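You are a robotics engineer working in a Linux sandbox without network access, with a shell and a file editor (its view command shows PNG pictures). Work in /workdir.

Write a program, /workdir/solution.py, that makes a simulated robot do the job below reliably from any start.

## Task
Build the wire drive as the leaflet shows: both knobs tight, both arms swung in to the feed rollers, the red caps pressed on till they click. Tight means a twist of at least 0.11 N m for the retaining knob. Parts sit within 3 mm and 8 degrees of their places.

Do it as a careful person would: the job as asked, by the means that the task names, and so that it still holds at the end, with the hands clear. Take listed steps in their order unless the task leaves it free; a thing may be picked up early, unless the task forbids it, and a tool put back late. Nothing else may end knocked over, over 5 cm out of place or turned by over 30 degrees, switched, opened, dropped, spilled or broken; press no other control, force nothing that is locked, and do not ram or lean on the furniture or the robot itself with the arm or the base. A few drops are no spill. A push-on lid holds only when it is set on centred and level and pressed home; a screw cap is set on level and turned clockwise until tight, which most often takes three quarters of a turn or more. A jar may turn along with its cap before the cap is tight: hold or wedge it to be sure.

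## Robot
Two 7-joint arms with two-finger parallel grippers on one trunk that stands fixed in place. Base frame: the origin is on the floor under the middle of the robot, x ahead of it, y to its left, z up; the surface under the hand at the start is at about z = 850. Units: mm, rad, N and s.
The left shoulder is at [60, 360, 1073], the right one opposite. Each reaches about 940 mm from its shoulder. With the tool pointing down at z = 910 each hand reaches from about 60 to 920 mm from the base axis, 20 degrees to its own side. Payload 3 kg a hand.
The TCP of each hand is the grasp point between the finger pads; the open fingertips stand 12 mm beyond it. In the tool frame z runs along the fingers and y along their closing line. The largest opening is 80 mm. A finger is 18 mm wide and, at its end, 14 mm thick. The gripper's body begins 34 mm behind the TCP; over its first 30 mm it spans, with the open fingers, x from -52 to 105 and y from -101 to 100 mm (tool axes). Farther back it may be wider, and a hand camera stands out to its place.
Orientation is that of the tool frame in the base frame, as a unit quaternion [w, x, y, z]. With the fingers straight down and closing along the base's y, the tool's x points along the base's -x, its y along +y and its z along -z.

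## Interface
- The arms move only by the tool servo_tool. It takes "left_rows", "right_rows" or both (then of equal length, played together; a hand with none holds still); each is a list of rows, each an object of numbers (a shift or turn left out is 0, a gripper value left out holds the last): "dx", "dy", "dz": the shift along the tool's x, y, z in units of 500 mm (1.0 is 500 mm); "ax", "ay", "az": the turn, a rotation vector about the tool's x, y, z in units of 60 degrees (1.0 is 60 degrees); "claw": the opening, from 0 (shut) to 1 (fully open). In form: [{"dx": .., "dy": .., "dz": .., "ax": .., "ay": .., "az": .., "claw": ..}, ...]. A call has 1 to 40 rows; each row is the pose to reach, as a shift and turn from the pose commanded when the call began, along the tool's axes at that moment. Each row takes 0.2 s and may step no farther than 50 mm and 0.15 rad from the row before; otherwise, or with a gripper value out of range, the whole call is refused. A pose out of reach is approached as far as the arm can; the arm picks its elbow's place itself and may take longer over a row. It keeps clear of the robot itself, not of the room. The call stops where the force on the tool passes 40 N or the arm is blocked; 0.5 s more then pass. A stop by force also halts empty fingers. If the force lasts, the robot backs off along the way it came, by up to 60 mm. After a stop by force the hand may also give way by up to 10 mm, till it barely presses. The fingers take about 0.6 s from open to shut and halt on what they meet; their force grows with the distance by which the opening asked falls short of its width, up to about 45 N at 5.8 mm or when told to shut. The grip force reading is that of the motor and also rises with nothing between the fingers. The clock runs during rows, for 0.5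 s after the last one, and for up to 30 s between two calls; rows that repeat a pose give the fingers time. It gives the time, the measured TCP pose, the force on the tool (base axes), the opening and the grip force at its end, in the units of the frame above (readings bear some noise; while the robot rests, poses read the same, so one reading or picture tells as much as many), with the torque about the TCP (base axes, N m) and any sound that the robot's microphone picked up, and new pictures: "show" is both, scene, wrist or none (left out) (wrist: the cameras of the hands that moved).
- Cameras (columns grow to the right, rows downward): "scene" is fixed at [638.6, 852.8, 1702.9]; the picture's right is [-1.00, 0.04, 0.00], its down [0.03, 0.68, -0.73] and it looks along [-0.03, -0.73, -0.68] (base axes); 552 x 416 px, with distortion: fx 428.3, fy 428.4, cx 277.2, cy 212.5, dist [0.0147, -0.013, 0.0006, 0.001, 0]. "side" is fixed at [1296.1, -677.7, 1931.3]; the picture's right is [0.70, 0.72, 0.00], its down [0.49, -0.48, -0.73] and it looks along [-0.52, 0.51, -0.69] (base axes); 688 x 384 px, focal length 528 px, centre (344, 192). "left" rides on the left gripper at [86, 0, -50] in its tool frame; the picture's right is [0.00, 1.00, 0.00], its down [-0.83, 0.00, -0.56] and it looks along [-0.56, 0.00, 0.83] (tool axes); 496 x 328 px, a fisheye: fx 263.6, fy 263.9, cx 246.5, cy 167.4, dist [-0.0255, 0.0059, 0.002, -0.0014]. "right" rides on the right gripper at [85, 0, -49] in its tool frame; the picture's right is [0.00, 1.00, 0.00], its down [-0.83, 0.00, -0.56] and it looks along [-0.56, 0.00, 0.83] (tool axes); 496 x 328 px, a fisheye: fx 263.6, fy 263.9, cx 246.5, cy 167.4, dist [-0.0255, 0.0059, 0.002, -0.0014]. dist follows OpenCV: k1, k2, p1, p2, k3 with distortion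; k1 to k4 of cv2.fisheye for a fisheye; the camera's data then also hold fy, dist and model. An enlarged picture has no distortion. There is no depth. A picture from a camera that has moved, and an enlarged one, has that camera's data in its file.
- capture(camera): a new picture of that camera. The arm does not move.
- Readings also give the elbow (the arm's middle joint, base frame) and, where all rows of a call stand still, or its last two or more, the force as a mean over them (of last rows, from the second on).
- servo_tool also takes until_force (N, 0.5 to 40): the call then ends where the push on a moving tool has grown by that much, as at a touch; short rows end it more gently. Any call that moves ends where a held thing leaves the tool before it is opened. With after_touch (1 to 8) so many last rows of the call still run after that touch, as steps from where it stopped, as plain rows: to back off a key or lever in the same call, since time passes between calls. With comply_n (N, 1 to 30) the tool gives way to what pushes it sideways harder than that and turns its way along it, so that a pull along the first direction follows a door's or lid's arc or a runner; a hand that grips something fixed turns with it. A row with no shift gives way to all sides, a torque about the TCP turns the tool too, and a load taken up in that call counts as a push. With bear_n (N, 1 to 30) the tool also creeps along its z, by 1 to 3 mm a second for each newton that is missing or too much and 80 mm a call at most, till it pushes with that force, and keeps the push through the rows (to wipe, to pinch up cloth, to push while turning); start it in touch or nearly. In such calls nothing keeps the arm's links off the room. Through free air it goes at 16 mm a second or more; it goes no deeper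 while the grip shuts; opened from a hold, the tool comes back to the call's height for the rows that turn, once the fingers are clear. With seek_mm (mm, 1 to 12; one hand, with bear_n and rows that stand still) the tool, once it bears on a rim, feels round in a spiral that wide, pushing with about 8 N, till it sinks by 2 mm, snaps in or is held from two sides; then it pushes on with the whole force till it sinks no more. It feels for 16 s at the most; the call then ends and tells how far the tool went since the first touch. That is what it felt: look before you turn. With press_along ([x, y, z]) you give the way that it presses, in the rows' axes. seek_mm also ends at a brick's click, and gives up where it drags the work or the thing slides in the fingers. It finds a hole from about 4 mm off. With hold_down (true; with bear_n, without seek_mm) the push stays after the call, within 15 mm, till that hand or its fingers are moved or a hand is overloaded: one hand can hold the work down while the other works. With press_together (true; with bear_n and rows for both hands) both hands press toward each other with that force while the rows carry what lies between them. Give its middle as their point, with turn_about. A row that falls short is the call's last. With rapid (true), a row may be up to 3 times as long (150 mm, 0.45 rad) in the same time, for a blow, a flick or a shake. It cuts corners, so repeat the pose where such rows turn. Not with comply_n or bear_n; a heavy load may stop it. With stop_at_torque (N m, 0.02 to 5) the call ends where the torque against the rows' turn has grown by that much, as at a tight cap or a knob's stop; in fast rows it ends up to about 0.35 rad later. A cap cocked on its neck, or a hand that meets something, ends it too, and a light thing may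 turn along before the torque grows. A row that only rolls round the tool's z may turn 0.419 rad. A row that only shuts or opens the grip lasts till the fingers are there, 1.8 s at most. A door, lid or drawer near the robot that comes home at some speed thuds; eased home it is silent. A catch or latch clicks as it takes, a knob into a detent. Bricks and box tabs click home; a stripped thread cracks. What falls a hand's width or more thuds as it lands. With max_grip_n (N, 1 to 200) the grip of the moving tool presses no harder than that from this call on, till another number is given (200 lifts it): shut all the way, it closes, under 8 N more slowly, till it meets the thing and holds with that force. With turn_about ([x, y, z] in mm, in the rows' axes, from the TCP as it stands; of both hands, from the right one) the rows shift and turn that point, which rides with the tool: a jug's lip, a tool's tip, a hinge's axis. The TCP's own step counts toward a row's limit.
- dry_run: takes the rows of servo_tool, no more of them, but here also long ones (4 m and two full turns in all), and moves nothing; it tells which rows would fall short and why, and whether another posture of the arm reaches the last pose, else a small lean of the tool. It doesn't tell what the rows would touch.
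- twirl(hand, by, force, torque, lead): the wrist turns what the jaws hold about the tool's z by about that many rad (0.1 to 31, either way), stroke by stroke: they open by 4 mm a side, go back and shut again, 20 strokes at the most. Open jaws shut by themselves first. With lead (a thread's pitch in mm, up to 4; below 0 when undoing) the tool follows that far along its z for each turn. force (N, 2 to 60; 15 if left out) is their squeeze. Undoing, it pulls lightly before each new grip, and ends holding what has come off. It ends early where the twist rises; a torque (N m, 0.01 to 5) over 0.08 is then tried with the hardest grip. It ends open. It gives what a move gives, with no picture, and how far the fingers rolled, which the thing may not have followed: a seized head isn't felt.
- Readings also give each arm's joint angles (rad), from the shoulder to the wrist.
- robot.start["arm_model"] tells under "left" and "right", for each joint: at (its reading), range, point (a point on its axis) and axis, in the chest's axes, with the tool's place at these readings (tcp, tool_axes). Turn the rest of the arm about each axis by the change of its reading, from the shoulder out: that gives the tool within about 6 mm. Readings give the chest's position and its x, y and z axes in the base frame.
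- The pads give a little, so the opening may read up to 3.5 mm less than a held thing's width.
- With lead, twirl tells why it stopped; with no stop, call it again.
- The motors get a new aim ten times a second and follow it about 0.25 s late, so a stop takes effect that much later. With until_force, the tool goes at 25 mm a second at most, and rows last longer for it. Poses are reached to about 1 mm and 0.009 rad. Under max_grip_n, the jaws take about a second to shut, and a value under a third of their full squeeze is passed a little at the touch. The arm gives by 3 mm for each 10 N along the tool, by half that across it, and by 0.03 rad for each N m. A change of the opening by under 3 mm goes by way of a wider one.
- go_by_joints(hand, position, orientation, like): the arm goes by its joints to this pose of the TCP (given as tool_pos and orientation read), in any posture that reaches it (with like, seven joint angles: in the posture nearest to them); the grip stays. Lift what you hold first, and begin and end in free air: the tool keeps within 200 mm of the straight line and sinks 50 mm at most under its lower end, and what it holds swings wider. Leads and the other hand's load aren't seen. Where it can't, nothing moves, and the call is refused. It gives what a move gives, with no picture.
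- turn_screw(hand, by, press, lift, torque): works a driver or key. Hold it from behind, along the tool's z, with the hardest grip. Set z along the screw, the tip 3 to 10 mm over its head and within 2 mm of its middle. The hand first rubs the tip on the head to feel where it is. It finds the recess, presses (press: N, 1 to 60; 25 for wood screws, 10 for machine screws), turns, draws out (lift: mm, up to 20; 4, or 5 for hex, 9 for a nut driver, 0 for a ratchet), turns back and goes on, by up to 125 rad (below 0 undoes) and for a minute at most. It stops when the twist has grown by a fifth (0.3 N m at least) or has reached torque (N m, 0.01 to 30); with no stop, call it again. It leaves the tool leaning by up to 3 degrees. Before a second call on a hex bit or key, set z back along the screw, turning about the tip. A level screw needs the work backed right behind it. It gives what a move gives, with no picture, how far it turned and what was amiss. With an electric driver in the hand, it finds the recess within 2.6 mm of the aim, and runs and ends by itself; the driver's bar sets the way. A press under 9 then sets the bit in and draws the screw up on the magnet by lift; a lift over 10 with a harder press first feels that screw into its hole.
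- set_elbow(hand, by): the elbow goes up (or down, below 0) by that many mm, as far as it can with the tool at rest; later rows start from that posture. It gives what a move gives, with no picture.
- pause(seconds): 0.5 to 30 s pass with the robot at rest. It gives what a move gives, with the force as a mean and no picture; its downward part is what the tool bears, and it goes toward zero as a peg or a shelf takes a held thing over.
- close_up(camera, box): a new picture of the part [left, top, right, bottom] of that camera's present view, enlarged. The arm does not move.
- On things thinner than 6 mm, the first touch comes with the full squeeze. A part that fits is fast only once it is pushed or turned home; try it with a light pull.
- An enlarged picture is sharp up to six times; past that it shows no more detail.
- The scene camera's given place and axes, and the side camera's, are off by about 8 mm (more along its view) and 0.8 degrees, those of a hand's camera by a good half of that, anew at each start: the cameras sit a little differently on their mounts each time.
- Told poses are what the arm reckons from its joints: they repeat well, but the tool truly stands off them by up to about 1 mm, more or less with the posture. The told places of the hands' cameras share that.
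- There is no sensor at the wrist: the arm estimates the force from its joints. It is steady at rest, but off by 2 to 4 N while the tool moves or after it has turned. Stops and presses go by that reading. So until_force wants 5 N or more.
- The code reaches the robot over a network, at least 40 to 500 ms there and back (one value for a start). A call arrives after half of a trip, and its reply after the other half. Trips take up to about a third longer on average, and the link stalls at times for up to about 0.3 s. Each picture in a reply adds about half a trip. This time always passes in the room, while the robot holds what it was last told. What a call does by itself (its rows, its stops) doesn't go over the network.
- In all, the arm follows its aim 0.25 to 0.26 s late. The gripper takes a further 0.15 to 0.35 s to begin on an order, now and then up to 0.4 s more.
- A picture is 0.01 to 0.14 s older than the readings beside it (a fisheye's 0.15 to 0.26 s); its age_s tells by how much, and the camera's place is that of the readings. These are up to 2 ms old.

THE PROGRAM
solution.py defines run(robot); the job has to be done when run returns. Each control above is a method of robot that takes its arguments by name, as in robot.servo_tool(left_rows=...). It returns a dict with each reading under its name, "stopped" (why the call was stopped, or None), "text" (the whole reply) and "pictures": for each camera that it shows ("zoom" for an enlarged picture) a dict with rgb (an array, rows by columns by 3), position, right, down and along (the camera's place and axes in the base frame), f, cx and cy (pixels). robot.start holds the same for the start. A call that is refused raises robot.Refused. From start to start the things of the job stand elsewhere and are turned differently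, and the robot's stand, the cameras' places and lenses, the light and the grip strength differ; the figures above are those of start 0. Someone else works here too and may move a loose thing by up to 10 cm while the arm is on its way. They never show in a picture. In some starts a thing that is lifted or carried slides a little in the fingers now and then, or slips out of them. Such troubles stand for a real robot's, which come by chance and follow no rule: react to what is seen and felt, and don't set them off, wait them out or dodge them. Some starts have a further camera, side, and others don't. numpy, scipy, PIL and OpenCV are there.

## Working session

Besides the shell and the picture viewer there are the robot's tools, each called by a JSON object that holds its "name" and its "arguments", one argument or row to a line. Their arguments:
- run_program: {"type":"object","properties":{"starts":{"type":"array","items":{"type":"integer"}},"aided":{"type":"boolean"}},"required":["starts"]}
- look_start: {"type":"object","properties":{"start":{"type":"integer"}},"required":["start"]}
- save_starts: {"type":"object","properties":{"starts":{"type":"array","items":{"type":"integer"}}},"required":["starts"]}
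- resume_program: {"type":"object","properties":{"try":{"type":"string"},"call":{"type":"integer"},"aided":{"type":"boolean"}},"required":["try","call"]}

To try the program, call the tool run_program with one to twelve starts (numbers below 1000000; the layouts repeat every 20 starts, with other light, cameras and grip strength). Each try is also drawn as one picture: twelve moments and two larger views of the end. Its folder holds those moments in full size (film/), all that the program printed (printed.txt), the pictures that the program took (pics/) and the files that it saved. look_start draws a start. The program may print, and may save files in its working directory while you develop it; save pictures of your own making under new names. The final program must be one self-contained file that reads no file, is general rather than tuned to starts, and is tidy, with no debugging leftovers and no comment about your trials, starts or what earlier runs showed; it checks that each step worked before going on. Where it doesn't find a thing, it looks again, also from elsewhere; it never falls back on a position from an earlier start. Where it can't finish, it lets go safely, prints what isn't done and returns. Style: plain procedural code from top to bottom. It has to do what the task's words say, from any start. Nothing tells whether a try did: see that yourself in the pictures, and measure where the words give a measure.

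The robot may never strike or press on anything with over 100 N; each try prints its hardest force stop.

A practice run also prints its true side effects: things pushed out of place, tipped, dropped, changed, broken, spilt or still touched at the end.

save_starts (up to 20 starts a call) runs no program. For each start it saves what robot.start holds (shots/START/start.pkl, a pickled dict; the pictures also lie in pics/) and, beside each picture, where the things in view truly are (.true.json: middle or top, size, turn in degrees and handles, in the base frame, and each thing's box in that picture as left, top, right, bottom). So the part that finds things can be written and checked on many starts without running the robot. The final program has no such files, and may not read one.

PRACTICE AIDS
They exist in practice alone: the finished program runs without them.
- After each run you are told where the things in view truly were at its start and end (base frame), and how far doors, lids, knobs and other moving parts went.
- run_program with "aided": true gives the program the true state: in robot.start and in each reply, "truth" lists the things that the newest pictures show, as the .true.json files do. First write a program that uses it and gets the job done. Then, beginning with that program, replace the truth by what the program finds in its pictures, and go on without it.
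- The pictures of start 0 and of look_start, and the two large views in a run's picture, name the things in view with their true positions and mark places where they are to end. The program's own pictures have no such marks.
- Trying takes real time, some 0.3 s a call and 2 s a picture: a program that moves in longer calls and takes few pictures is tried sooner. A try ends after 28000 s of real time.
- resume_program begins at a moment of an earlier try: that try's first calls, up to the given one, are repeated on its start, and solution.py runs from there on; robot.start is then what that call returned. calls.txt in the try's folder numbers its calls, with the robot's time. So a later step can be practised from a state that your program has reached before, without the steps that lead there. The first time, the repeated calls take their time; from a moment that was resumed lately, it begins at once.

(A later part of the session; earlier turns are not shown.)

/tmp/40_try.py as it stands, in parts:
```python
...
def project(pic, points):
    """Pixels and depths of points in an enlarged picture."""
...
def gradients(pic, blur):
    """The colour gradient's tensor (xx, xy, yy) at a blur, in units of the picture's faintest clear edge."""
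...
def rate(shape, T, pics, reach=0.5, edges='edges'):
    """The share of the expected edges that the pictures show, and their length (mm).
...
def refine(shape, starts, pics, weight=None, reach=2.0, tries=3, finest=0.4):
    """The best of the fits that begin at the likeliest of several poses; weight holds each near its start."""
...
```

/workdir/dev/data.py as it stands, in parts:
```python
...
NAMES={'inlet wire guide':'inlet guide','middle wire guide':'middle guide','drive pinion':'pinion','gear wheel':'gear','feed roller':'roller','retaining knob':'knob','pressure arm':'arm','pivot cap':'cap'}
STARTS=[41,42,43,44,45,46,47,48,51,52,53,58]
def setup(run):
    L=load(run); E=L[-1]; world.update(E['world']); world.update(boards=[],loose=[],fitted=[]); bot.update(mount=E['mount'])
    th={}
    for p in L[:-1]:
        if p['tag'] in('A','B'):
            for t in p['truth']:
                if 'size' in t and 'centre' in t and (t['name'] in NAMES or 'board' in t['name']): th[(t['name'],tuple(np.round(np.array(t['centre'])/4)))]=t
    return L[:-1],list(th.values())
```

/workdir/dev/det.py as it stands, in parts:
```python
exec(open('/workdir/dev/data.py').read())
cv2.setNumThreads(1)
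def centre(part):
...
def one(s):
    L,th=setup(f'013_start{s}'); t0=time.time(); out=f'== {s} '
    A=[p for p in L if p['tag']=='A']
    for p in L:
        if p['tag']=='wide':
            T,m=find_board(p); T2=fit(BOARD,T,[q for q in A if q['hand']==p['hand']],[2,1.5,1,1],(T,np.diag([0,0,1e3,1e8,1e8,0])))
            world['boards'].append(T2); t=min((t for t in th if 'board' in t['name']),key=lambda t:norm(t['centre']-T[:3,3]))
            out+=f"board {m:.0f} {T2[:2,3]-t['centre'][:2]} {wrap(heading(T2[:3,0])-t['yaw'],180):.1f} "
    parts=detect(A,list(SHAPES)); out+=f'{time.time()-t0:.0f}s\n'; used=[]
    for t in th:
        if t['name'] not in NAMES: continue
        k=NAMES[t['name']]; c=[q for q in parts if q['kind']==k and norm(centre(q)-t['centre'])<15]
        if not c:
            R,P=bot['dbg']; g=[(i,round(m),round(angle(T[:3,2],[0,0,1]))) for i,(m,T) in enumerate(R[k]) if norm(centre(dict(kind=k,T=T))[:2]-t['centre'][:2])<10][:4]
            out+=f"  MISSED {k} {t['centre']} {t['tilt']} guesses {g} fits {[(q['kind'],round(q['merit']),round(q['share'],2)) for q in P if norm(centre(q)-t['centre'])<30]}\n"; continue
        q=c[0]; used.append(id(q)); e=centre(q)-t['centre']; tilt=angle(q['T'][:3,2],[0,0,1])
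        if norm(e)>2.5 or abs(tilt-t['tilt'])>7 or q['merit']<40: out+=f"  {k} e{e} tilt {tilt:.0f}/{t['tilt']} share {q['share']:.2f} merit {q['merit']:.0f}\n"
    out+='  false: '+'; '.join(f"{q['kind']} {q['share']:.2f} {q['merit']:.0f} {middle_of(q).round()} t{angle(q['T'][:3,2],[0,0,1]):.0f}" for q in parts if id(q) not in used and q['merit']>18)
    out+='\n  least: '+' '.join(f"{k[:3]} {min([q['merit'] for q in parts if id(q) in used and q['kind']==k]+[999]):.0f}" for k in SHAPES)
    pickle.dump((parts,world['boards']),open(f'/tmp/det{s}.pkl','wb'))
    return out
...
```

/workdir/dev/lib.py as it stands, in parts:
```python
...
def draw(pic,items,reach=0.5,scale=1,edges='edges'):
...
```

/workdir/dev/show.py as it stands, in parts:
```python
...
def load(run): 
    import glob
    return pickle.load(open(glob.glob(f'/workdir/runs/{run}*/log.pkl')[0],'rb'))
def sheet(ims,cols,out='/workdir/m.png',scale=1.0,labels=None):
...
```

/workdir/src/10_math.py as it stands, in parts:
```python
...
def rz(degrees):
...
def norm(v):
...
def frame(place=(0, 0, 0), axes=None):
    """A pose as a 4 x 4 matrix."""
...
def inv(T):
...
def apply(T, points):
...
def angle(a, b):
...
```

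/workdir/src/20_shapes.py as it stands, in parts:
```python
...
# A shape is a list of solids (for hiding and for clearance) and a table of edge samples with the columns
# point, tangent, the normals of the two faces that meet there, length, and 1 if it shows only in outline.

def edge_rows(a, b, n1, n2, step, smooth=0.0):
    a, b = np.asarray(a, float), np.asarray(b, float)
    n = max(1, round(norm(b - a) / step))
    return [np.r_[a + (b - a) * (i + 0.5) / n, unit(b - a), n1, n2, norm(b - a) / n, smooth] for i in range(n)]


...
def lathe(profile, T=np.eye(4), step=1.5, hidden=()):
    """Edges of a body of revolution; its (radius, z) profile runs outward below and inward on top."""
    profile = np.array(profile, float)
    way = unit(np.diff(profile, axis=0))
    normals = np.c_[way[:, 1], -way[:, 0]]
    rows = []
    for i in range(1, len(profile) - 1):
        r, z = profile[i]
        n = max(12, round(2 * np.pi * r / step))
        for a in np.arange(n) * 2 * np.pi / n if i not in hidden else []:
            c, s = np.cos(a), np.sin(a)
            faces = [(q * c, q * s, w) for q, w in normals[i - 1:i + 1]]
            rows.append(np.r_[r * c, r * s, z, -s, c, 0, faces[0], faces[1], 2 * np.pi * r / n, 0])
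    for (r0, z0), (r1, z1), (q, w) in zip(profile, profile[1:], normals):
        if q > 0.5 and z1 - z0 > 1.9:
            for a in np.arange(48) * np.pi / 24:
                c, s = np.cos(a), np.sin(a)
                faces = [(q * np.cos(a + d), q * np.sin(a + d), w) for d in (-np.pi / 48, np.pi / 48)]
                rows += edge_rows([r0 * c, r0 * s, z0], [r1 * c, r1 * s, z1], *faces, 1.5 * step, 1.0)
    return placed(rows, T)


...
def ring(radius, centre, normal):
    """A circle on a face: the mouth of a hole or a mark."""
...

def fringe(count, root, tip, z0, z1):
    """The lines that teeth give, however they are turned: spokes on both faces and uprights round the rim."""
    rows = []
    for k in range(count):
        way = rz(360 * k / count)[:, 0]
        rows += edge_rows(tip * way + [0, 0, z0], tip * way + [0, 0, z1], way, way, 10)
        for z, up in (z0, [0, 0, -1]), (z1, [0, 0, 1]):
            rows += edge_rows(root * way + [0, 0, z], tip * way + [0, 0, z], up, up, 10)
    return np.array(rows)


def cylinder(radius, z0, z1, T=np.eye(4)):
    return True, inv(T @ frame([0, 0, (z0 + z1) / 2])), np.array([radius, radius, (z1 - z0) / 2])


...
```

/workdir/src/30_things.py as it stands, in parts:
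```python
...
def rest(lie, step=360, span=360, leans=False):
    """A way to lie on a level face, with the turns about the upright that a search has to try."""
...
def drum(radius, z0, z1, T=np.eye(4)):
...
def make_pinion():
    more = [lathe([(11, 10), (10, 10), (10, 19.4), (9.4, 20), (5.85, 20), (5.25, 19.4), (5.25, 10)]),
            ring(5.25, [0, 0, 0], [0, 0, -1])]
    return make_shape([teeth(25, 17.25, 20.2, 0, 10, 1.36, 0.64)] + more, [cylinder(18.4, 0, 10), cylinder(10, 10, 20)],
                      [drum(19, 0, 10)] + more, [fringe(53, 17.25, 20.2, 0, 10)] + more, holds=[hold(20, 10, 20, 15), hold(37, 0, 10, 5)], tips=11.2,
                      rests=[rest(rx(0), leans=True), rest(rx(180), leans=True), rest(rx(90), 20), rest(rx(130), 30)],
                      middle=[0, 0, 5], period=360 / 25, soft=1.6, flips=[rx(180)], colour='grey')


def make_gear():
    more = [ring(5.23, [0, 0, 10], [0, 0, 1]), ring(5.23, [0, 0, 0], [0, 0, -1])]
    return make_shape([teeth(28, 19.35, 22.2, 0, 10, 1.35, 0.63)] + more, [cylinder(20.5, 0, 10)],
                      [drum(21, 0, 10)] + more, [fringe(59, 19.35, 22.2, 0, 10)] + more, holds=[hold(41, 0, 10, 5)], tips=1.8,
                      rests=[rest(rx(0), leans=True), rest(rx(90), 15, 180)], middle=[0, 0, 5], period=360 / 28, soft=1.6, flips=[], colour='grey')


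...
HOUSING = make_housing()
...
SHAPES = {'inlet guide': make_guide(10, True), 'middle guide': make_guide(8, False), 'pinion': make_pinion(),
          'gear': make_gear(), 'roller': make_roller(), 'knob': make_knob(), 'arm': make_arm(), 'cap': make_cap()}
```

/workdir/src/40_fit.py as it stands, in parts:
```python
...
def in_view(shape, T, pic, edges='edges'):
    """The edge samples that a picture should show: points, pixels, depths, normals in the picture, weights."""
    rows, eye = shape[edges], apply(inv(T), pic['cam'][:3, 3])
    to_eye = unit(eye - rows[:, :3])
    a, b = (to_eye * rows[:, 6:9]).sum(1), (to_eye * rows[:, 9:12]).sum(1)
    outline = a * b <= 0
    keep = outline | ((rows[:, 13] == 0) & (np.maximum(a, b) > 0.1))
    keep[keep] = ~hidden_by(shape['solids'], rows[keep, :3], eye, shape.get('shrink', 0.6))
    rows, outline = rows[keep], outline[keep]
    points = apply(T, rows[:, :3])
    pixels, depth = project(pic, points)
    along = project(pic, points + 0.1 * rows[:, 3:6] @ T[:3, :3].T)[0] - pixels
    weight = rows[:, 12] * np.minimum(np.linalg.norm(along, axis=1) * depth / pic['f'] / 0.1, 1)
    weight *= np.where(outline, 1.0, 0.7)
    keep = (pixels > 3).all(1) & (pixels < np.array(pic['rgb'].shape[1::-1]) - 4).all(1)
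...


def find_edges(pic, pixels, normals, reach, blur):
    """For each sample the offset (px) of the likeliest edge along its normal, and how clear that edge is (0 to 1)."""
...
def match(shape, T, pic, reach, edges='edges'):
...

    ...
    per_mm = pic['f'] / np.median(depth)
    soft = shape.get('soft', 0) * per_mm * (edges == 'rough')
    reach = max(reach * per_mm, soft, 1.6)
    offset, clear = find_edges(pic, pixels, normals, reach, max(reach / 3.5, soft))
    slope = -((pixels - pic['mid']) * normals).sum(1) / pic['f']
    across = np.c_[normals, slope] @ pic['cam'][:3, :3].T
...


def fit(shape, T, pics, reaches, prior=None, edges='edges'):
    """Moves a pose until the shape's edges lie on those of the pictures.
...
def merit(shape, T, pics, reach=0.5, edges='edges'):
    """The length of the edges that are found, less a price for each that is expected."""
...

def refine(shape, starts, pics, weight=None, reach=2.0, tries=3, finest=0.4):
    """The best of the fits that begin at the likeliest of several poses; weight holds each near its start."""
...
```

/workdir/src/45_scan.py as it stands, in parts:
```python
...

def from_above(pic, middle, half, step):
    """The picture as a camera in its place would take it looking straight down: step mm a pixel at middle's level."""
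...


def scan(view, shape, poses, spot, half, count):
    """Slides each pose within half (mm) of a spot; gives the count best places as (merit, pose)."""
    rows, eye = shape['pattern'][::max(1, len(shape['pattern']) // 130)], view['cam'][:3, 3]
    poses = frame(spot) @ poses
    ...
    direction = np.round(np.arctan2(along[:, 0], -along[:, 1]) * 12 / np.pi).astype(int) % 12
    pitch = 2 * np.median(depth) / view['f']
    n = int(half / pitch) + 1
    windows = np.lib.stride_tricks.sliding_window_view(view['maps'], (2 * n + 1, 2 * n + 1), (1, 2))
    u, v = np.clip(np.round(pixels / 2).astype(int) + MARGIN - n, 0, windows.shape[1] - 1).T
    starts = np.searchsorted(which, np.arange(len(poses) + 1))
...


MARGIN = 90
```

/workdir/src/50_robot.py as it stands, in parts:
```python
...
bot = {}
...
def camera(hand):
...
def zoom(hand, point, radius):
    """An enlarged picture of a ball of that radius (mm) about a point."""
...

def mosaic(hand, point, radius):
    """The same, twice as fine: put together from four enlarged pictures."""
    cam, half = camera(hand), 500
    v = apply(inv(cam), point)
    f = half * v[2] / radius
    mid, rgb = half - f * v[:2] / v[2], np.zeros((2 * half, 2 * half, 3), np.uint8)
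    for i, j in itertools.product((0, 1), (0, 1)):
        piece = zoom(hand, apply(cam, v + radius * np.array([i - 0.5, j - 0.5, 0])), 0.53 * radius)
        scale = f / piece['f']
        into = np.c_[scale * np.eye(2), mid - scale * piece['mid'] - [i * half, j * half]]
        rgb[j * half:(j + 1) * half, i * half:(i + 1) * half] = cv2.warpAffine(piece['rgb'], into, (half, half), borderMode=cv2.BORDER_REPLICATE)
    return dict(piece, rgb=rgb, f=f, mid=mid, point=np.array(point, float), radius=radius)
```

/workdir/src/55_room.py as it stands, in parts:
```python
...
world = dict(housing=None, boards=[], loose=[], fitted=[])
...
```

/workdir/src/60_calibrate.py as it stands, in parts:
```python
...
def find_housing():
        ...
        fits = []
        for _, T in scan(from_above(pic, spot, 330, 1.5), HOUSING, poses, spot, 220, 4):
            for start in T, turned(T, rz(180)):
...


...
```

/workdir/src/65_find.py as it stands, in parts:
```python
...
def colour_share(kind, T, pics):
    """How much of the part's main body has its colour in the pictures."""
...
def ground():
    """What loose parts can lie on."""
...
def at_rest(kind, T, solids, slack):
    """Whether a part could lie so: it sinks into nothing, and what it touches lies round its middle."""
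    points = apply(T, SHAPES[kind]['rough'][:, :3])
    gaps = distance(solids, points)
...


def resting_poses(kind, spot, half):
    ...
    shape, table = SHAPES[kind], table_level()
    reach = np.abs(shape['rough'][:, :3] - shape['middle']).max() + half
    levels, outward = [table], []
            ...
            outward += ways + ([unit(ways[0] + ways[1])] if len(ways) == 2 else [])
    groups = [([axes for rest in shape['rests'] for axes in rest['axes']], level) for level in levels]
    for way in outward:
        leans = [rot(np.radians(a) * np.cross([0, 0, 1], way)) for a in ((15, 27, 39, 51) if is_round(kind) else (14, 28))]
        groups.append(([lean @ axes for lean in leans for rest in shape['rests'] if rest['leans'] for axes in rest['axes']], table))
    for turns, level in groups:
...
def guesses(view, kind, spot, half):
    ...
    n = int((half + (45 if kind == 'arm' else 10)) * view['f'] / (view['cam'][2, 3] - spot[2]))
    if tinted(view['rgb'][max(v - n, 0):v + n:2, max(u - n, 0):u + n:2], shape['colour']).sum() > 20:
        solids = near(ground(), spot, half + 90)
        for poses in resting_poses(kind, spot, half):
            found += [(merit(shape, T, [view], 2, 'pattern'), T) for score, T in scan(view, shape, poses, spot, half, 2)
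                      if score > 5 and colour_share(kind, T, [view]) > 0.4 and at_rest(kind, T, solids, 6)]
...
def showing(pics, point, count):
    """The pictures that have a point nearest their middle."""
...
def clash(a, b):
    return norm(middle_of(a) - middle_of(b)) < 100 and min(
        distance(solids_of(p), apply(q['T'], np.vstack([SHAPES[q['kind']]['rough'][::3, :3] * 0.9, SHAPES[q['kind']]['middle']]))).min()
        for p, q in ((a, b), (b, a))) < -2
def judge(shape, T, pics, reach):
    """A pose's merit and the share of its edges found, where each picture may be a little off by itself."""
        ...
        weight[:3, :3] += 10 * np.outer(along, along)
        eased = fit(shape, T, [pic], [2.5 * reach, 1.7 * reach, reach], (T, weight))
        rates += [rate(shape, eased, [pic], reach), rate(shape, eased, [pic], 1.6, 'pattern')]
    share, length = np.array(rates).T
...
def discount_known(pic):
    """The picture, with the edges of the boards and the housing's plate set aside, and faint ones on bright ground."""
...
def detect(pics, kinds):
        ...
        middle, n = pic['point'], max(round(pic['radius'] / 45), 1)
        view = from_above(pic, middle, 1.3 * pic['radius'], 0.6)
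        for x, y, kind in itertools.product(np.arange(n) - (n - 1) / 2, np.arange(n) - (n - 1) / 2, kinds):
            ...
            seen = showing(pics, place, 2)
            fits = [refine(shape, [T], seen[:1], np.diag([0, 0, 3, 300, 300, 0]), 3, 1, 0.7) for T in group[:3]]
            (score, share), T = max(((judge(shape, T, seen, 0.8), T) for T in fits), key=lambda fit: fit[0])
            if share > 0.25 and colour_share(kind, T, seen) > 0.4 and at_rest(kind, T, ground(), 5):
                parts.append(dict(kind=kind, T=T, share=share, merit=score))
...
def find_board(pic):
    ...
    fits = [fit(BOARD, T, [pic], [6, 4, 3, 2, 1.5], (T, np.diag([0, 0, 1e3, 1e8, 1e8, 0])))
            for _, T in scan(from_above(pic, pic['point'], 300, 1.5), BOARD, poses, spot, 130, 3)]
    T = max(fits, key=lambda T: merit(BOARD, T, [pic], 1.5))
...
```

```bash
cd /workdir && export OMP_NUM_THREADS=1 OPENBLAS_NUM_THREADS=1; python - <<'E'
s=open('src/45_scan.py').read()
i=s.index("def from_above"); j=s.index('def scan(')
s=s[:i]+'''def from_above(pic, middle, half, pitch):
    """The picture as a camera in its place would take it looking straight down, with maps of the nearness of clear
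    edges in twelve directions. The maps have a cell every pitch mm at middle's level, the picture four pixels."""
    view = dict(pic, cam=frame(pic['cam'][:3, 3], np.diag([1.0, -1.0, -1.0])), f=4 * (pic['cam'][2, 3] - middle[2]) / pitch,
                mid=np.zeros(2), cache={})
    size = int(8 * half / pitch)
    view['mid'] = size / 2 - project(view, np.asarray(middle, float))[0]
    old, new = (np.array([[p['f'], 0, p['mid'][0]], [0, p['f'], p['mid'][1]], [0, 0, 1]]) @ p['cam'][:3, :3].T for p in (pic, view))
    warp = new @ np.linalg.inv(old), (size, size)
    view['rgb'] = cv2.warpPerspective(pic['rgb'], *warp, borderMode=cv2.BORDER_REPLICATE)
    inside = cv2.warpPerspective(np.ones(pic['rgb'].shape[:2], np.float32), *warp)
    if 'known' in pic:
        view['known'] = cv2.warpPerspective(pic['known'], *warp)
    xx, xy, yy = cv2.split(gradients(view, 1.4))
    maps = []
    for nx, ny in (rz(15 * k)[:2, 0].astype(np.float32) for k in range(12)):
        across = xx * nx * nx + 2 * xy * nx * ny + yy * ny * ny
        by = np.array([round(ny), round(nx)])
        crest = (across >= np.roll(across, by, (0, 1))) & (across >= np.roll(across, -by, (0, 1)))
        clear = np.maximum(4 * across - 3 * (xx + yy), 0) / (across + 1) * crest
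        wide = [cv2.dilate(clear, cv2.getStructuringElement(cv2.MORPH_ELLIPSE, (n, n)))[::4, ::4] for n in (5, 9)]
        maps.append(np.where(inside[::4, ::4] > 0.9, (wide[0] + wide[1]) / 2, np.float32(0.3)))
    view['maps'] = np.pad(maps, ((0, 0), (MARGIN, MARGIN), (MARGIN, MARGIN)), constant_values=0.3)
    return view


'''+s[j:]
s=s.replace("pitch = 2 * np.median","pitch = 4 * np.median").replace("np.round(pixels / 2)","np.round(pixels / 4)")
open('src/45_scan.py','w').write(s)
s=open('src/65_find.py').read()
s=s.replace("1.3 * pic['radius'], 0.6)","1.15 * pic['radius'], 1.2)").replace("300, 1.5)","300, 3)").replace("v + n:2, max(u - n, 0):u + n:2]","v + n:4, max(u - n, 0):u + n:4]")
s=s.replace("3, 1, 0.7)","2.5, 1, 0.5)").replace("judge(shape, T, seen, 0.8)","judge(shape, T, seen, 0.5)").replace("[2.5 * reach, 1.7 * reach, reach]","[1.8, 1.2, 0.8, reach]").replace("1.6, 'pattern'","1.2, 'pattern'").replace("[view], 2, 'pattern'","[view], 1.6, 'pattern'")
open('src/65_find.py','w').write(s)
s=open('src/60_calibrate.py').read()
s=s.replace("330, 1.5), HOUSING","330, 3), HOUSING"); open('src/60_calibrate.py','w').write(s)
s=open('dev/data.py').read()
s=s.replace("STARTS=[41,42,43,44,45,46,47,48,51,52,53,58]","STARTS=[61,66,68,69,70,71,73]").replace("    L=load(run); E=L[-1];","    L=load(run if '_' in str(run) else f'0??_start{run}/'); E=L[-1];")
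open('dev/data.py','w').write(s)
E
sed -i "s/f'\/workdir\/runs\/{run}\*\/log.pkl')\[0\]/f'\/workdir\/runs\/{run}*\/log.pkl'.replace('\/*\/log','\/log'))[0]/" dev/show.py; sed -i "s/setup(f'013_start{s}')/setup(s)/" dev/det.py dev/dbg.py; python dev/det.py
```

```text
== 61 board 462 [ 0.78 -0.77] -0.0 board 304 [ 0.71 -0.48] 0.3 28s
  middle guide e[-0.45 -3.9   2.23] tilt 13/0 share 0.50 merit 45
  gear e[ 0.36 -0.78  0.74] tilt 7/0 share 0.57 merit 88
  false: 
  least: inl 73 mid 45 pin 47 gea 81 rol 50 kno 50 arm 182 cap 45
== 66 board 334 [ 0.22 -0.8 ] -0.2 board 384 [ 0.4  -0.23] 0.1 28s
  MISSED pinion [543.0, 1.0, 860.0] 0 guesses [(67, -18, 90), (113, -28, 90)] fits []
  gear e[ 0.85 -0.65  0.49] tilt 3/0 share 0.32 merit 39
  false: middle guide 0.32 18 [ 705. -249.  882.] t2
  least: inl 83 mid 67 pin 999 gea 39 rol 104 kno 61 arm 179 cap 64
== 68 board 389 [0.38 0.12] 0.0 board 561 [-0.88 -0.06] -0.2 27s
  MISSED pinion [578.0, 230.0, 860.0] 0 guesses [(6, 14, 15), (21, -3, 15), (35, -8, 27), (49, -12, 129)] fits []
  MISSED gear [720.0, 277.0, 871.0] 0 guesses [(17, -10, 0)] fits []
  knob e[0.03 1.46 2.56] tilt 4/0 share 0.57 merit 64
  false: 
  least: inl 108 mid 77 pin 999 gea 46 rol 95 kno 59 arm 171 cap 43
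== 69 board 472 [ 0.21 -0.51] 0.1 board 541 [-0.2  -0.26] -0.1 26s
  MISSED pinion [721.0, 350.0, 876.0] 0 guesses [(31, -9, 130), (69, -19, 90)] fits []
  MISSED gear [623.0, 338.0, 871.0] 0 guesses [(95, -20, 0), (107, -22, 0), (128, -29, 90)] fits []
  false: 
  least: inl 79 mid 92 pin 999 gea 92 rol 95 kno 69 arm 182 cap 69
== 70 board 531 [-0.29 -0.9 ] 0.5 board 500 [ 0.99 -1.3 ] -1.1 25s
  inlet guide e[ 1.99 -3.21 -0.14] tilt 1/0 share 0.57 merit 71
  MISSED pinion [597.0, 147.0, 870.0] 41 guesses [(1, 17, 130), (3, 16, 129), (11, 3, 141)] fits []
  MISSED gear [536.0, 337.0, 871.0] 0 guesses [(58, -15, 0)] fits []
  MISSED gear [633.0, 387.0, 863.0] 25 guesses [(0, 22, 39)] fits []
  knob e[1.93 0.78 0.1 ] tilt 8/0 share 0.45 merit 33
  cap e[ 0.39 -1.2   0.13] tilt 6/0 share 0.47 merit 30
  false: roller 0.39 27 [608.  90. 919.] t90; middle guide 0.37 26 [518. 206. 879.] t90; middle guide 0.35 21 [720. 377. 882.] t2
  least: inl 71 mid 49 pin 999 gea 999 rol 53 kno 33 arm 101 cap 30
== 71 board 389 [ 0.1  -1.06] -0.3 board 375 [0.5  0.71] 0.2 25s
  MISSED gear [555.0, 15.0, 855.0] 0 guesses [(9, -7, 0)] fits []
  false: middle guide 0.39 19 [ 657. -210.  865.] t3
  least: inl 43 mid 115 pin 77 gea 53 rol 53 kno 63 arm 159 cap 48
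== 73 board 341 [ 0.25 -0.13] -0.0 board 392 [ 0.22 -0.04] -0.5 22s
  MISSED gear [586.0, 311.0, 871.0] 0 guesses [(46, -15, 0), (95, -32, 0)] fits []
  false: middle guide 0.37 24 [677. 257. 882.] t3; roller 0.36 23 [ 466. -233.  869.] t90
  least: inl 100 mid 47 pin 107 gea 45 rol 85 kno 60 arm 157 cap 73
```

```bash
cd /workdir && export OMP_NUM_THREADS=1 OPENBLAS_NUM_THREADS=1; cat > dev/dbg.py <<'E'
exec(open('/workdir/dev/data.py').read())
ims=[];lab=[]
for s,kind,c in eval(sys.argv[1]):
    L,th=setup(s); world['boards']=pickle.load(open(f'/tmp/det{s}.pkl','rb'))[1]
    A=[discount_known(p) for p in L if p['tag']=='A']; c=np.array(c,float); sh=SHAPES[kind]
    seen=showing(A,c,1); pic=seen[0]
    T=frame(c-[0,0,10 if kind=='pinion' else 5]); print('pattern',rate(sh,T,seen,1.2,'pattern'),rate(sh,T,seen,2,'rough'))
    T=refine(sh,[T],seen,np.diag([0,0,3,3000,3000,0]),2.5,2,.5); print('  ->',apply(T,sh['middle'])-c,angle(T[:3,2],[0,0,1]),rate(sh,T,seen,.5),rate(sh,T,seen,1.5,'rough'),rate(sh,T,seen,1.2,'pattern'))
    for p in seen:
        u=project(p,c)[0].astype(int); 
        for it,e in (([],'edges'),([(sh,T)],'edges'),([(sh,T)],'pattern')):
            im=np.pad(draw(p,it,.5 if e=='edges' else 1.2,2,e),((220,220),(220,220),(0,0))); ims.append(im[2*u[1]:2*u[1]+440,2*u[0]:2*u[0]+440])
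        g=gradients(p,1.4); g=g[...,0]+g[...,2]; g=(255*g/(g+1)).astype(np.uint8); g=np.pad(cv2.resize(g,None,fx=2,fy=2),220); ims.append(g[2*u[1]:2*u[1]+440,2*u[0]:2*u[0]+440])
sheet(ims,4)
E
python dev/dbg.py "[(66,'pinion',[543,1,860]),(69,'pinion',[721,350,876]),(69,'gear',[623,338,871]),(71,'gear',[555,15,855])]"
```

```text
pattern (0.25368598468950626, 296.9696634764657) (0.27427807046793307, 312.0135168321501)
  -> [-0.19 -0.65 -4.14] 0.5047558419410068 (0.4771518941720735, 493.90825577401574) (0.22848581948857835, 310.7240979496046) (0.2714290140535297, 294.6366047369918)
pattern (0.2202331612958911, 274.35584362346106) (0.2790805307488926, 307.73538075278475)
  -> [-0.46 -0.28 -5.21] 0.14752909019992713 (0.45621880513409446, 466.49428806223034) (0.2187302232234173, 306.87247368278014) (0.2511518404331231, 274.60095882274663)
pattern (0.32228199455925927, 202.5926719776047) (0.37760106060967435, 197.67787354752)
  -> [-0.31 -0.5  -0.24] 0.2910488296081996 (0.6304351138216393, 429.08267866898905) (0.3204798297576902, 197.81860333442677) (0.34819136643943377, 198.78948234940685)
pattern (0.259716825939806, 151.93912467511973) (0.26969418824826796, 193.61986329999763)
  -> [ 0.5  -0.03  1.42] 0.46465014020926015 (0.5194948435489516, 361.1280538222262) (0.2753698317113221, 193.61578214137583) (0.3033776642066843, 150.462384777496)
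```

View /workdir/m.png

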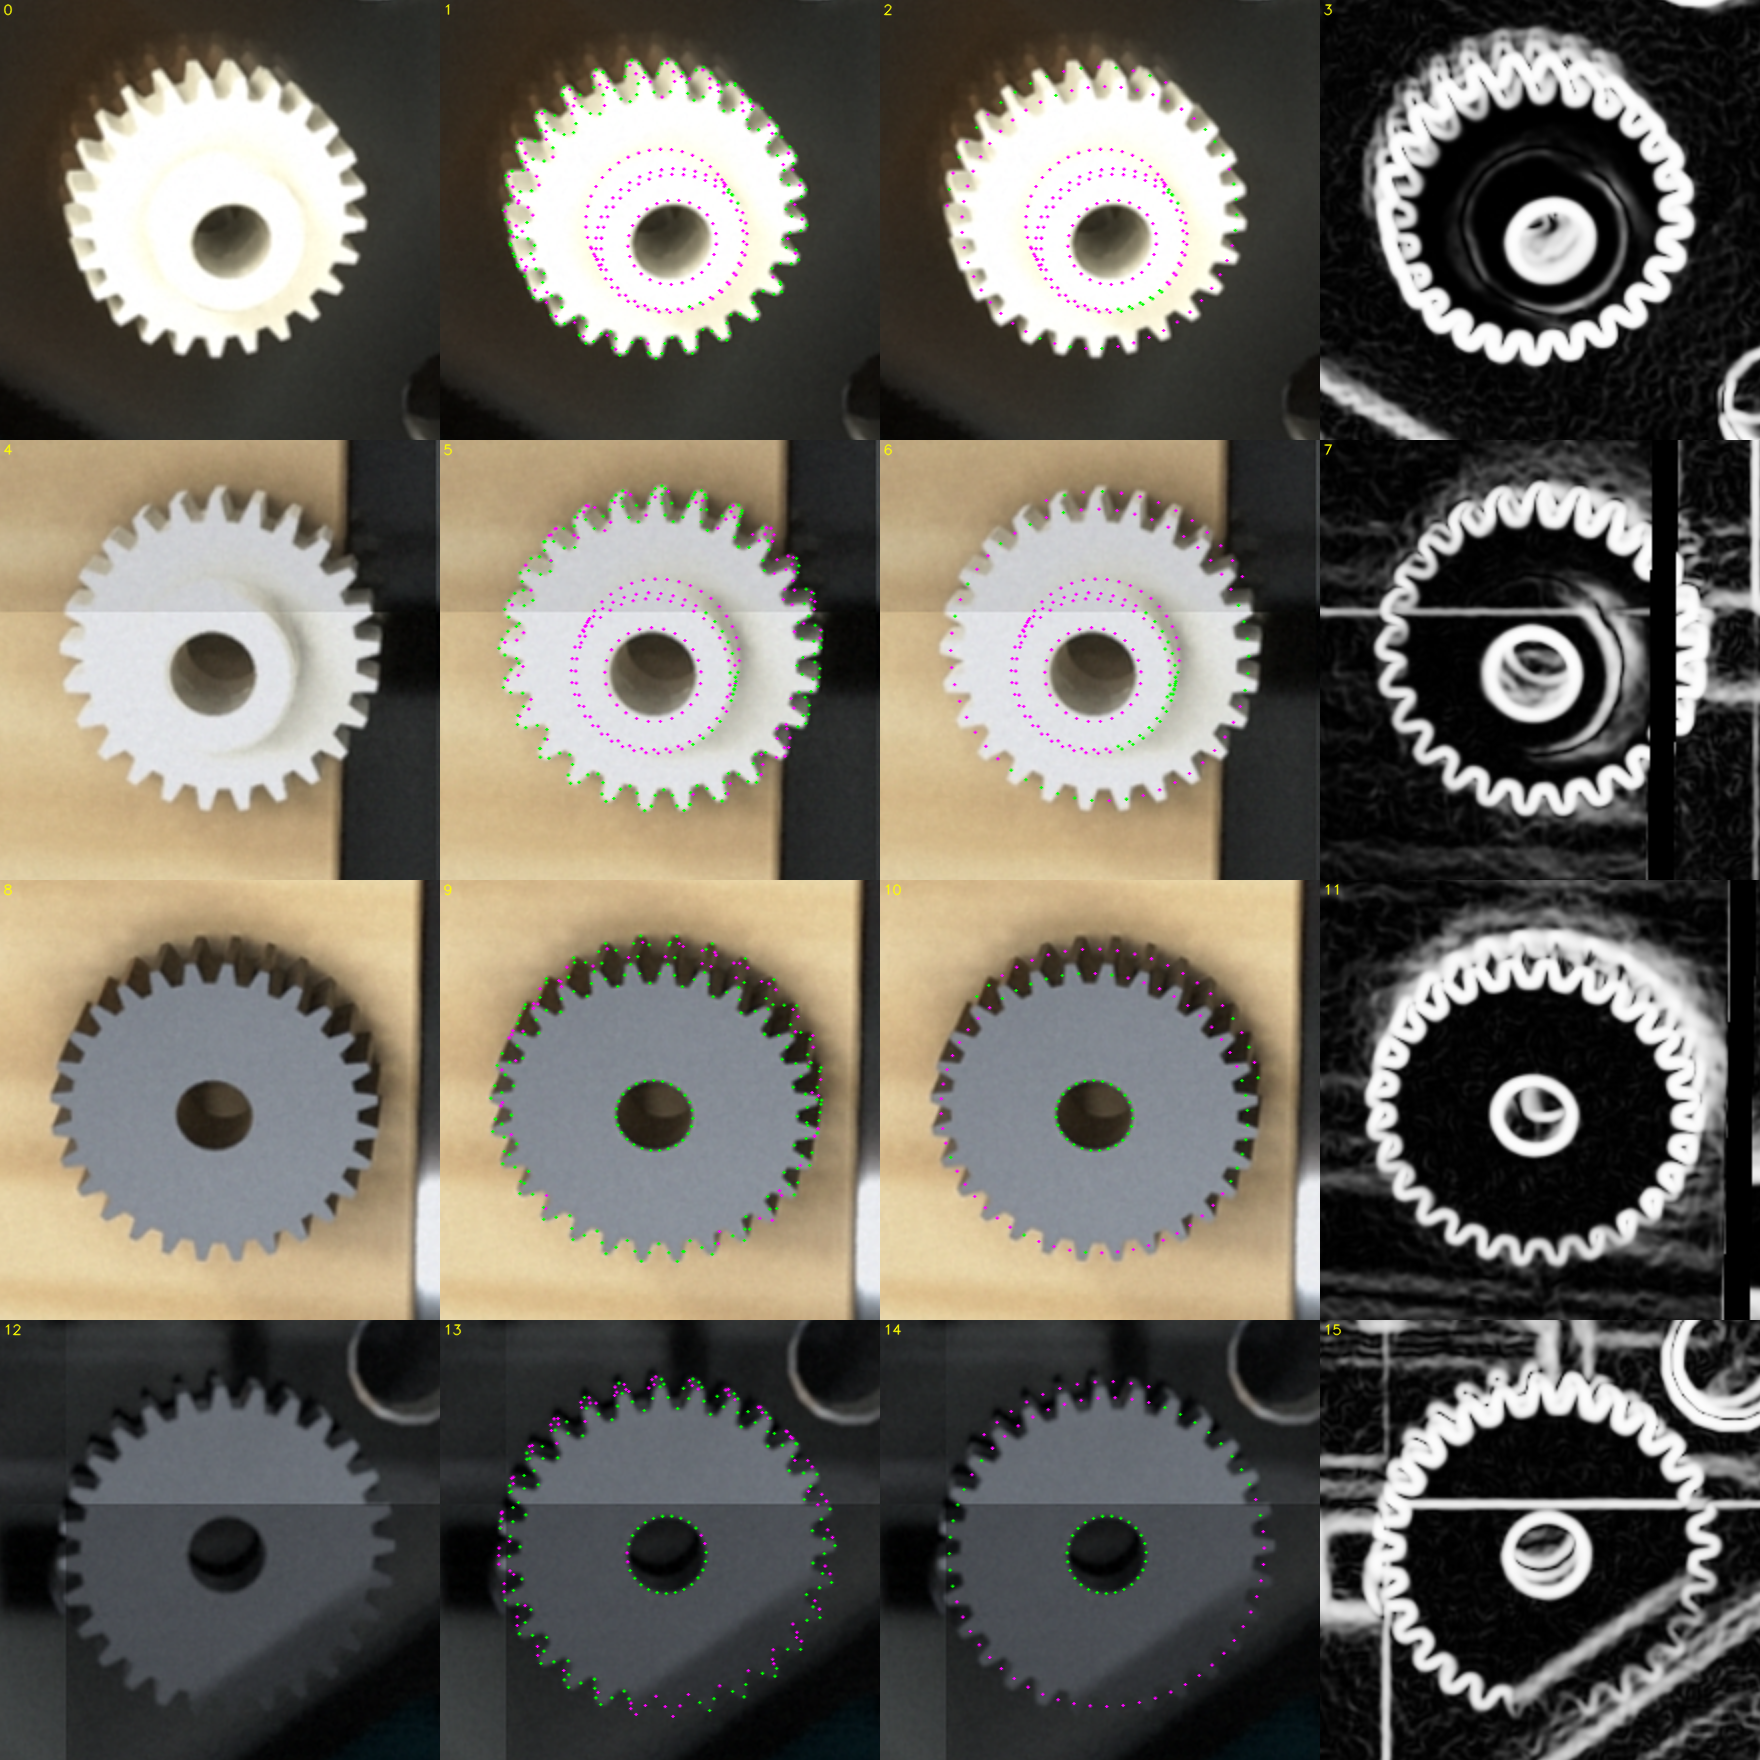

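```bash
cd /workdir && export OMP_NUM_THREADS=1 OPENBLAS_NUM_THREADS=1; python - <<'E'
s=open('src/20_shapes.py').read()
i=s.index('def fringe'); j=s.index('def cylinder(')
s=s[:i]+'''def fringe(radius, height):
    """How a toothed wheel looks, however it is turned: busy round the rim, plain on the faces."""
    rows, length = [], radius * np.pi / 12
    for way, along, up in (rz(a).T for a in range(0, 360, 10)):
        rows.append(np.r_[radius * way + up * height / 2, along, way, way, length, BUSY])
        for level, normal in (0 * up, -up), (height * up, up):
            rows.append(np.r_[radius * way + level, along, normal, normal, length, BUSY])
            rows.append(np.r_[(radius - 5) * way + level, along, normal, normal, length, PLAIN])
    return np.array(rows)


'''+s[j:]
s=s.replace('''# point, tangent, the normals of the two faces that meet there, length, and 1 if it shows only in outline.
''','''# point, tangent, the normals of the two faces that meet there, length, and its sort.

SHARP, OUTLINE_ONLY, BUSY, PLAIN = 0, 1, 12, 13

''').replace("smooth=0.0):","sort=SHARP):").replace("norm(b - a) / n, smooth]","norm(b - a) / n, sort]").replace("*faces, 1.5 * step, 1.0)","*faces, 1.5 * step, OUTLINE_ONLY)").replace("2 * np.pi * r / n, 0])","2 * np.pi * r / n, SHARP])")
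open('src/20_shapes.py','w').write(s)
s=open('src/30_things.py').read()
s=s.replace("[fringe(53, 17.25, 20.2, 0, 10)]","[fringe(18.6, 10)]").replace("[fringe(59, 19.35, 22.2, 0, 10)]","[fringe(20.7, 10)]")
s=s.replace("""[lathe([(11, 10), (10, 10), (10, 19.4), (9.4, 20), (5.85, 20), (5.25, 19.4), (5.25, 10)]),
            ring(5.25, [0, 0, 0], [0, 0, -1])]""","""[lathe([(11, 10), (10, 10), (9.9, 19.9), (0, 20)], hidden=(1,)), ring(5.3, [0, 0, 20], [0, 0, 1]), ring(5.25, [0, 0, 0], [0, 0, -1])]""")
open('src/30_things.py','w').write(s)
s=open('src/45_scan.py').read()
s=s.replace("(rows[:, 13] == 0)","(rows[:, 13] != OUTLINE_ONLY)")
s=s.replace("    pitch = 4 *","    direction = np.where(rows[row, 13] >= BUSY, rows[row, 13].astype(int), direction)\n    pitch = 4 *")
s=s.replace('''        maps.append(np.where(inside[::4, ::4] > 0.9, (wide[0] + wide[1]) / 2, np.float32(0.3)))
    view['maps'] = np.pad(maps,''','''        maps.append((wide[0] + wide[1]) / 2)
    busy = cv2.blur((xx + yy) / (xx + yy + 1), (5, 5))[::4, ::4]
    maps = np.where(inside[::4, ::4] > 0.9, maps + [busy - 0.25, 0.75 - busy], np.float32(0.28))
    view['maps'] = np.pad(maps,''').replace("constant_values=0.3)","constant_values=0.28)")
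s=s.replace("shape['pattern'][::max(1, len(shape['pattern']) // 130)]","shape['pattern'][::len(shape['pattern']) // 300 * 2 + 1]")
open('src/45_scan.py','w').write(s)
s=open('src/40_fit.py').read()
s=s.replace("(rows[:, 13] == 0)","(rows[:, 13] == SHARP)"); open('src/40_fit.py','w').write(s)
s=open('src/65_find.py').read()
s=s.replace("(merit(shape, T, [view], 1.6, 'pattern'), T) for score","(score, T) for score")
s=s.replace("rates += [rate(shape, eased, [pic], reach), rate(shape, eased, [pic], 1.2, 'pattern')]","rates.append(rate(shape, eased, [pic], reach))")
open('src/65_find.py','w').write(s)
s=open('src/50_robot.py').read()
i=s.index("def mosaic")
s=s[:i]+'''def mosaic(hand, point, radius):
    """The same, twice as fine: blended from four enlarged pictures."""
    cam, size = camera(hand), 1000
    v = apply(inv(cam), point)
    f = size / 2 * v[2] / radius
    mid, rgb = size / 2 - f * v[:2] / v[2], 0
    for i, j in itertools.product((-1, 1), (-1, 1)):
        piece = zoom(hand, apply(cam, v + radius / 2 * np.array([i, j, 0])), 0.56 * radius)
        into = np.c_[f / piece['f'] * np.eye(2), mid - f / piece['f'] * piece['mid']]
        columns, rows = (np.clip(0.5 + side * (np.arange(size) - size / 2) / 40, 0, 1) for side in (i, j))
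        rgb = rgb + np.outer(rows, columns)[..., None] * cv2.warpAffine(piece['rgb'], into, (size, size), borderMode=cv2.BORDER_REPLICATE)
    return dict(piece, rgb=rgb.astype(np.uint8), f=f, mid=mid, point=np.array(point, float), radius=radius)
'''
open('src/50_robot.py','w').write(s)
E
python dev/det.py
```

```text
== 61 board 462 [ 0.78 -0.77] -0.0 board 304 [ 0.71 -0.48] 0.3 21s
  MISSED pinion [472.0, 319.0, 869.0] 37 guesses [(6, 68, 0), (8, 62, 165), (9, 56, 0), (10, 54, 165)] fits []
  gear e[ 0.33 -0.79  0.76] tilt 7/0 share 0.67 merit 144
  MISSED gear [451.0, 228.0, 868.0] 44 guesses [(0, 101, 27), (2, 90, 0), (6, 47, 0), (119, 10, 39)] fits []
  MISSED cap [444.0, -423.0, 860.0] 88 guesses [(3, 37, 51), (4, 28, 90), (5, 26, 51), (6, 24, 90)] fits []
  false: 
  least: inl 61 mid 86 pin 999 gea 144 rol 56 kno 51 arm 163 cap 80
== 66 board 334 [ 0.23 -0.81] -0.2 board 384 [ 0.4  -0.23] 0.1 21s
  MISSED pinion [543.0, 1.0, 860.0] 0 guesses [(2, 92, 180), (11, 61, 180)] fits []
  false: 
  least: inl 65 mid 66 pin 999 gea 78 rol 110 kno 58 arm 171 cap 62
== 68 board 389 [0.38 0.12] 0.0 board 561 [-0.88 -0.06] -0.2 23s
  middle guide e[ 1.17  2.12 -0.37] tilt 9/0 share 0.45 merit 36
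  MISSED gear [650.0, 250.0, 868.0] 43 guesses [(25, 27, 39), (86, 13, 0)] fits []
  MISSED gear [720.0, 277.0, 871.0] 0 guesses [(0, 89, 0)] fits []
  knob e[0.03 1.46 2.56] tilt 4/0 share 0.44 merit 60
  cap e[-0.45  0.28  0.51] tilt 1/0 share 0.48 merit 40
  false: 
  least: inl 106 mid 36 pin 175 gea 999 rol 107 kno 57 arm 159 cap 40
== 69 board 472 [ 0.21 -0.51] 0.1 board 541 [-0.2  -0.26] -0.1 22s
  false: 
  least: inl 73 mid 86 pin 145 gea 127 rol 92 kno 64 arm 169 cap 63
== 70 board 531 [-0.29 -0.9 ] 0.5 board 500 [ 0.99 -1.3 ] -1.1 22s
  inlet guide e[ 1.99 -3.21 -0.14] tilt 1/0 share 0.52 merit 64
  knob e[1.93 0.78 0.1 ] tilt 8/0 share 0.35 merit 35
  cap e[ 0.39 -1.2   0.13] tilt 6/0 share 0.43 merit 25
  false: middle guide 0.33 18 [720. 377. 882.] t2
  least: inl 64 mid 66 pin 42 gea 45 rol 45 kno 35 arm 70 cap 25
== 71 board 389 [ 0.1  -1.06] -0.3 board 375 [0.5  0.71] 0.2 21s
  inlet guide e[-0.48 -0.13  0.26] tilt 90/90 share 0.34 merit 29
  cap e[-0.17  0.14  0.63] tilt 2/0 share 0.56 merit 40
  false: 
  least: inl 29 mid 109 pin 139 gea 88 rol 60 kno 62 arm 156 cap 40
== 73 board 341 [ 0.25 -0.13] -0.0 board 392 [ 0.22 -0.04] -0.5 21s
  MISSED gear [669.0, 212.0, 867.0] 39 guesses [(13, 35, 39), (52, 19, 0), (74, 16, 0)] fits []
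  false: middle guide 0.40 31 [677. 252. 878.] t79
  least: inl 94 mid 48 pin 182 gea 185 rol 82 kno 52 arm 135 cap 69
```

```bash
cd /workdir && export OMP_NUM_THREADS=1 OPENBLAS_NUM_THREADS=1; python - <<'E'
s=open('src/30_things.py').read()
s=s.replace("[drum(19, 0, 10)] + more,","more,").replace("[drum(21, 0, 10)] + more,","more,").replace(" soft=1.6,","")
open('src/30_things.py','w').write(s)
s=open('src/40_fit.py').read()
s=s.replace("""    soft = shape.get('soft', 0) * per_mm * (edges == 'rough')
    reach = max(reach * per_mm, soft, 1.6)
    offset, clear = find_edges(pic, pixels, normals, reach, max(reach / 3.5, soft))
""","""    reach = max(reach * per_mm, 1.6)
    offset, clear = find_edges(pic, pixels, normals, reach, reach / 3.5)
""")
i=s.index("def refine(")
s=s[:i]+'''def refine(shape, start, pics, weight, reach=2.0, finest=0.4):
    """The fit that begins at a pose, first by the rough edges; weight holds it near there."""
    toothed = 0 < shape['period'] < 90
    T = fit(shape, start, pics, reach * np.array([1, 0.8, 0.6, 0.5]), (start, weight + toothed * np.diag([0, 0, 0, 1e3, 1e3, 1e3])), 'rough')
    if toothed:
        spins = [frame(axes=rz(shape['period'] * k / 6)) for k in range(6)]
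        spin = max(spins, key=lambda S: merit(shape, T @ S, pics, 1.2))
        T, start = T @ spin, start @ spin
    return fit(shape, T, pics, np.geomspace(1.2, finest, 6), (start, weight))
'''
open('src/40_fit.py','w').write(s)
s=open('src/65_find.py').read()
s=s.replace("points = apply(T, SHAPES[kind]['rough'][:, :3])","points = apply(T, SHAPES[kind]['edges'][::2, :3])").replace("SHAPES[q['kind']]['rough'][::3, :3] * 0.9","SHAPES[q['kind']]['edges'][::5, :3] * 0.9").replace("shape['rough'][:, :3] - shape['middle']","shape['edges'][:, :3] - shape['middle']")
s=s.replace("groups = [([axes for rest in shape['rests'] for axes in rest['axes']], level) for level in levels]","groups = [(rest['axes'], level) for level in levels for rest in shape['rests']]")
s=s.replace("        groups.append(([lean @ axes for lean in leans for rest in shape['rests'] if rest['leans'] for axes in rest['axes']], table))","        groups += [([lean @ axes for lean in leans for axes in rest['axes']], table) for rest in shape['rests'] if rest['leans']]")
s=s.replace("(15, 27, 39, 51)","(14, 23, 32, 41, 50)")
s=s.replace("refine(shape, [T], seen[:1], np.diag([0, 0, 3, 300, 300, 0]), 2.5, 1, 0.5) for T in group[:3]]","refine(shape, T, seen[:1], np.diag([0, 0, 3, 300, 300, 0]), 2, 0.5) for T in group[:4]]")
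s=s.replace("""            if share > 0.25 and""","""            bot.setdefault('dbg2',[]).append((kind,place,score,share,colour_share(kind,T,seen),at_rest(kind,T,ground(),5),angle(T[:3,2],[0,0,1])))
            if share > 0.25 and""")
open('src/65_find.py','w').write(s)
s=open('dev/det.py').read()
s=s.replace("""fits {[(q['kind'],round(q['merit']),round(q['share'],2)) for q in P if norm(centre(q)-t['centre'])<30]}""","""fits {[(q[0],np.round(q[2:],2)) for q in bot['dbg2'] if norm(q[1]-t['centre'])<18]}""").replace("    parts=detect","    bot['dbg2']=[]; parts=detect")
open('dev/det.py','w').write(s)
E
python dev/det.py
```

```text
== 61 board 462 [ 0.78 -0.77] -0.0 board 304 [ 0.71 -0.48] 0.3 23s
  MISSED pinion [472.0, 319.0, 869.0] 37 guesses [(7, 68, 0), (8, 64, 166), (10, 61, 180), (12, 56, 0)] fits [('pinion', array([ -5.58,   0.18,   1.  ,   1.  , 164.02])), ('gear', array([-48.45,   0.09,   1.  ,   1.  ,  32.56])), ('roller', array([-11.51,   0.14,   1.  ,   1.  ,  89.91]))]
  knob e[ 1.08 -1.42  0.55] tilt 7/0 share 0.41 merit 48
  false: 
  least: inl 78 mid 86 pin 999 gea 108 rol 57 kno 48 arm 162 cap 46
== 66 board 334 [ 0.23 -0.81] -0.2 board 384 [ 0.4  -0.23] 0.1 24s
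  cap e[-0.25 -0.48  2.6 ] tilt 1/0 share 0.75 merit 78
  false: 
  least: inl 65 mid 66 pin 167 gea 57 rol 111 kno 58 arm 172 cap 62
== 68 board 389 [0.38 0.12] 0.0 board 561 [-0.88 -0.06] -0.2 23s
  MISSED gear [650.0, 250.0, 868.0] 43 guesses [(22, 29, 41), (89, 13, 0), (204, 6, 90)] fits [('pinion', array([-53.13,   0.07,   1.  ,   0.  , 167.34]))]
  knob e[-0.3   1.61  2.85] tilt 5/0 share 0.44 merit 62
  cap e[-0.84  0.03  0.44] tilt 179/0 share 0.35 merit 19
  false: middle guide 0.33 20 [ 546. -330.  882.] t2
  least: inl 106 mid 62 pin 176 gea 158 rol 108 kno 55 arm 159 cap 19
== 69 board 472 [ 0.21 -0.51] 0.1 board 541 [-0.2  -0.26] -0.1 20s
  false: 
  least: inl 73 mid 86 pin 146 gea 150 rol 93 kno 63 arm 169 cap 62
== 70 board 531 [-0.29 -0.9 ] 0.5 board 500 [ 0.99 -1.3 ] -1.1 21s
  MISSED inlet guide [660.0, 268.0, 881.0] 0 guesses [(0, 65, 0), (1, 49, 90)] fits [('inlet guide', array([2.11, 0.19, 0.63, 1.  , 7.79]))]
  pinion e[-0.51 -1.24 -0.18] tilt 41/41 share 0.26 merit 38
  MISSED gear [633.0, 387.0, 863.0] 25 guesses [(3, 58, 0), (48, 21, 50)] fits [('pinion', array([-42.35,   0.09,   1.  ,   1.  , 163.53])), ('gear', array([-53.26,   0.06,   1.  ,   1.  ,   3.3 ]))]
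  knob e[ 2.    0.72 -0.  ] tilt 8/0 share 0.35 merit 36
  cap e[ 0.4  -1.2   0.13] tilt 6/0 share 0.44 merit 25
  false: middle guide 0.33 18 [720. 377. 882.] t2
  least: inl 999 mid 66 pin 38 gea 157 rol 45 kno 36 arm 69 cap 25
== 71 board 389 [ 0.1  -1.06] -0.3 board 375 [0.5  0.71] 0.2 21s
  inlet guide e[-0.65 -0.29  0.49] tilt 89/90 share 0.32 merit 24
  cap e[-0.17  0.14  0.64] tilt 2/0 share 0.56 merit 40
  false: 
  least: inl 24 mid 109 pin 139 gea 87 rol 59 kno 61 arm 156 cap 40
== 73 board 341 [ 0.25 -0.13] -0.0 board 392 [ 0.22 -0.04] -0.5 19s
  MISSED gear [669.0, 212.0, 867.0] 39 guesses [(15, 34, 32), (74, 16, 0)] fits []
  false: middle guide 0.36 25 [672. 251. 880.] t90
  least: inl 94 mid 48 pin 184 gea 185 rol 76 kno 49 arm 135 cap 69
```

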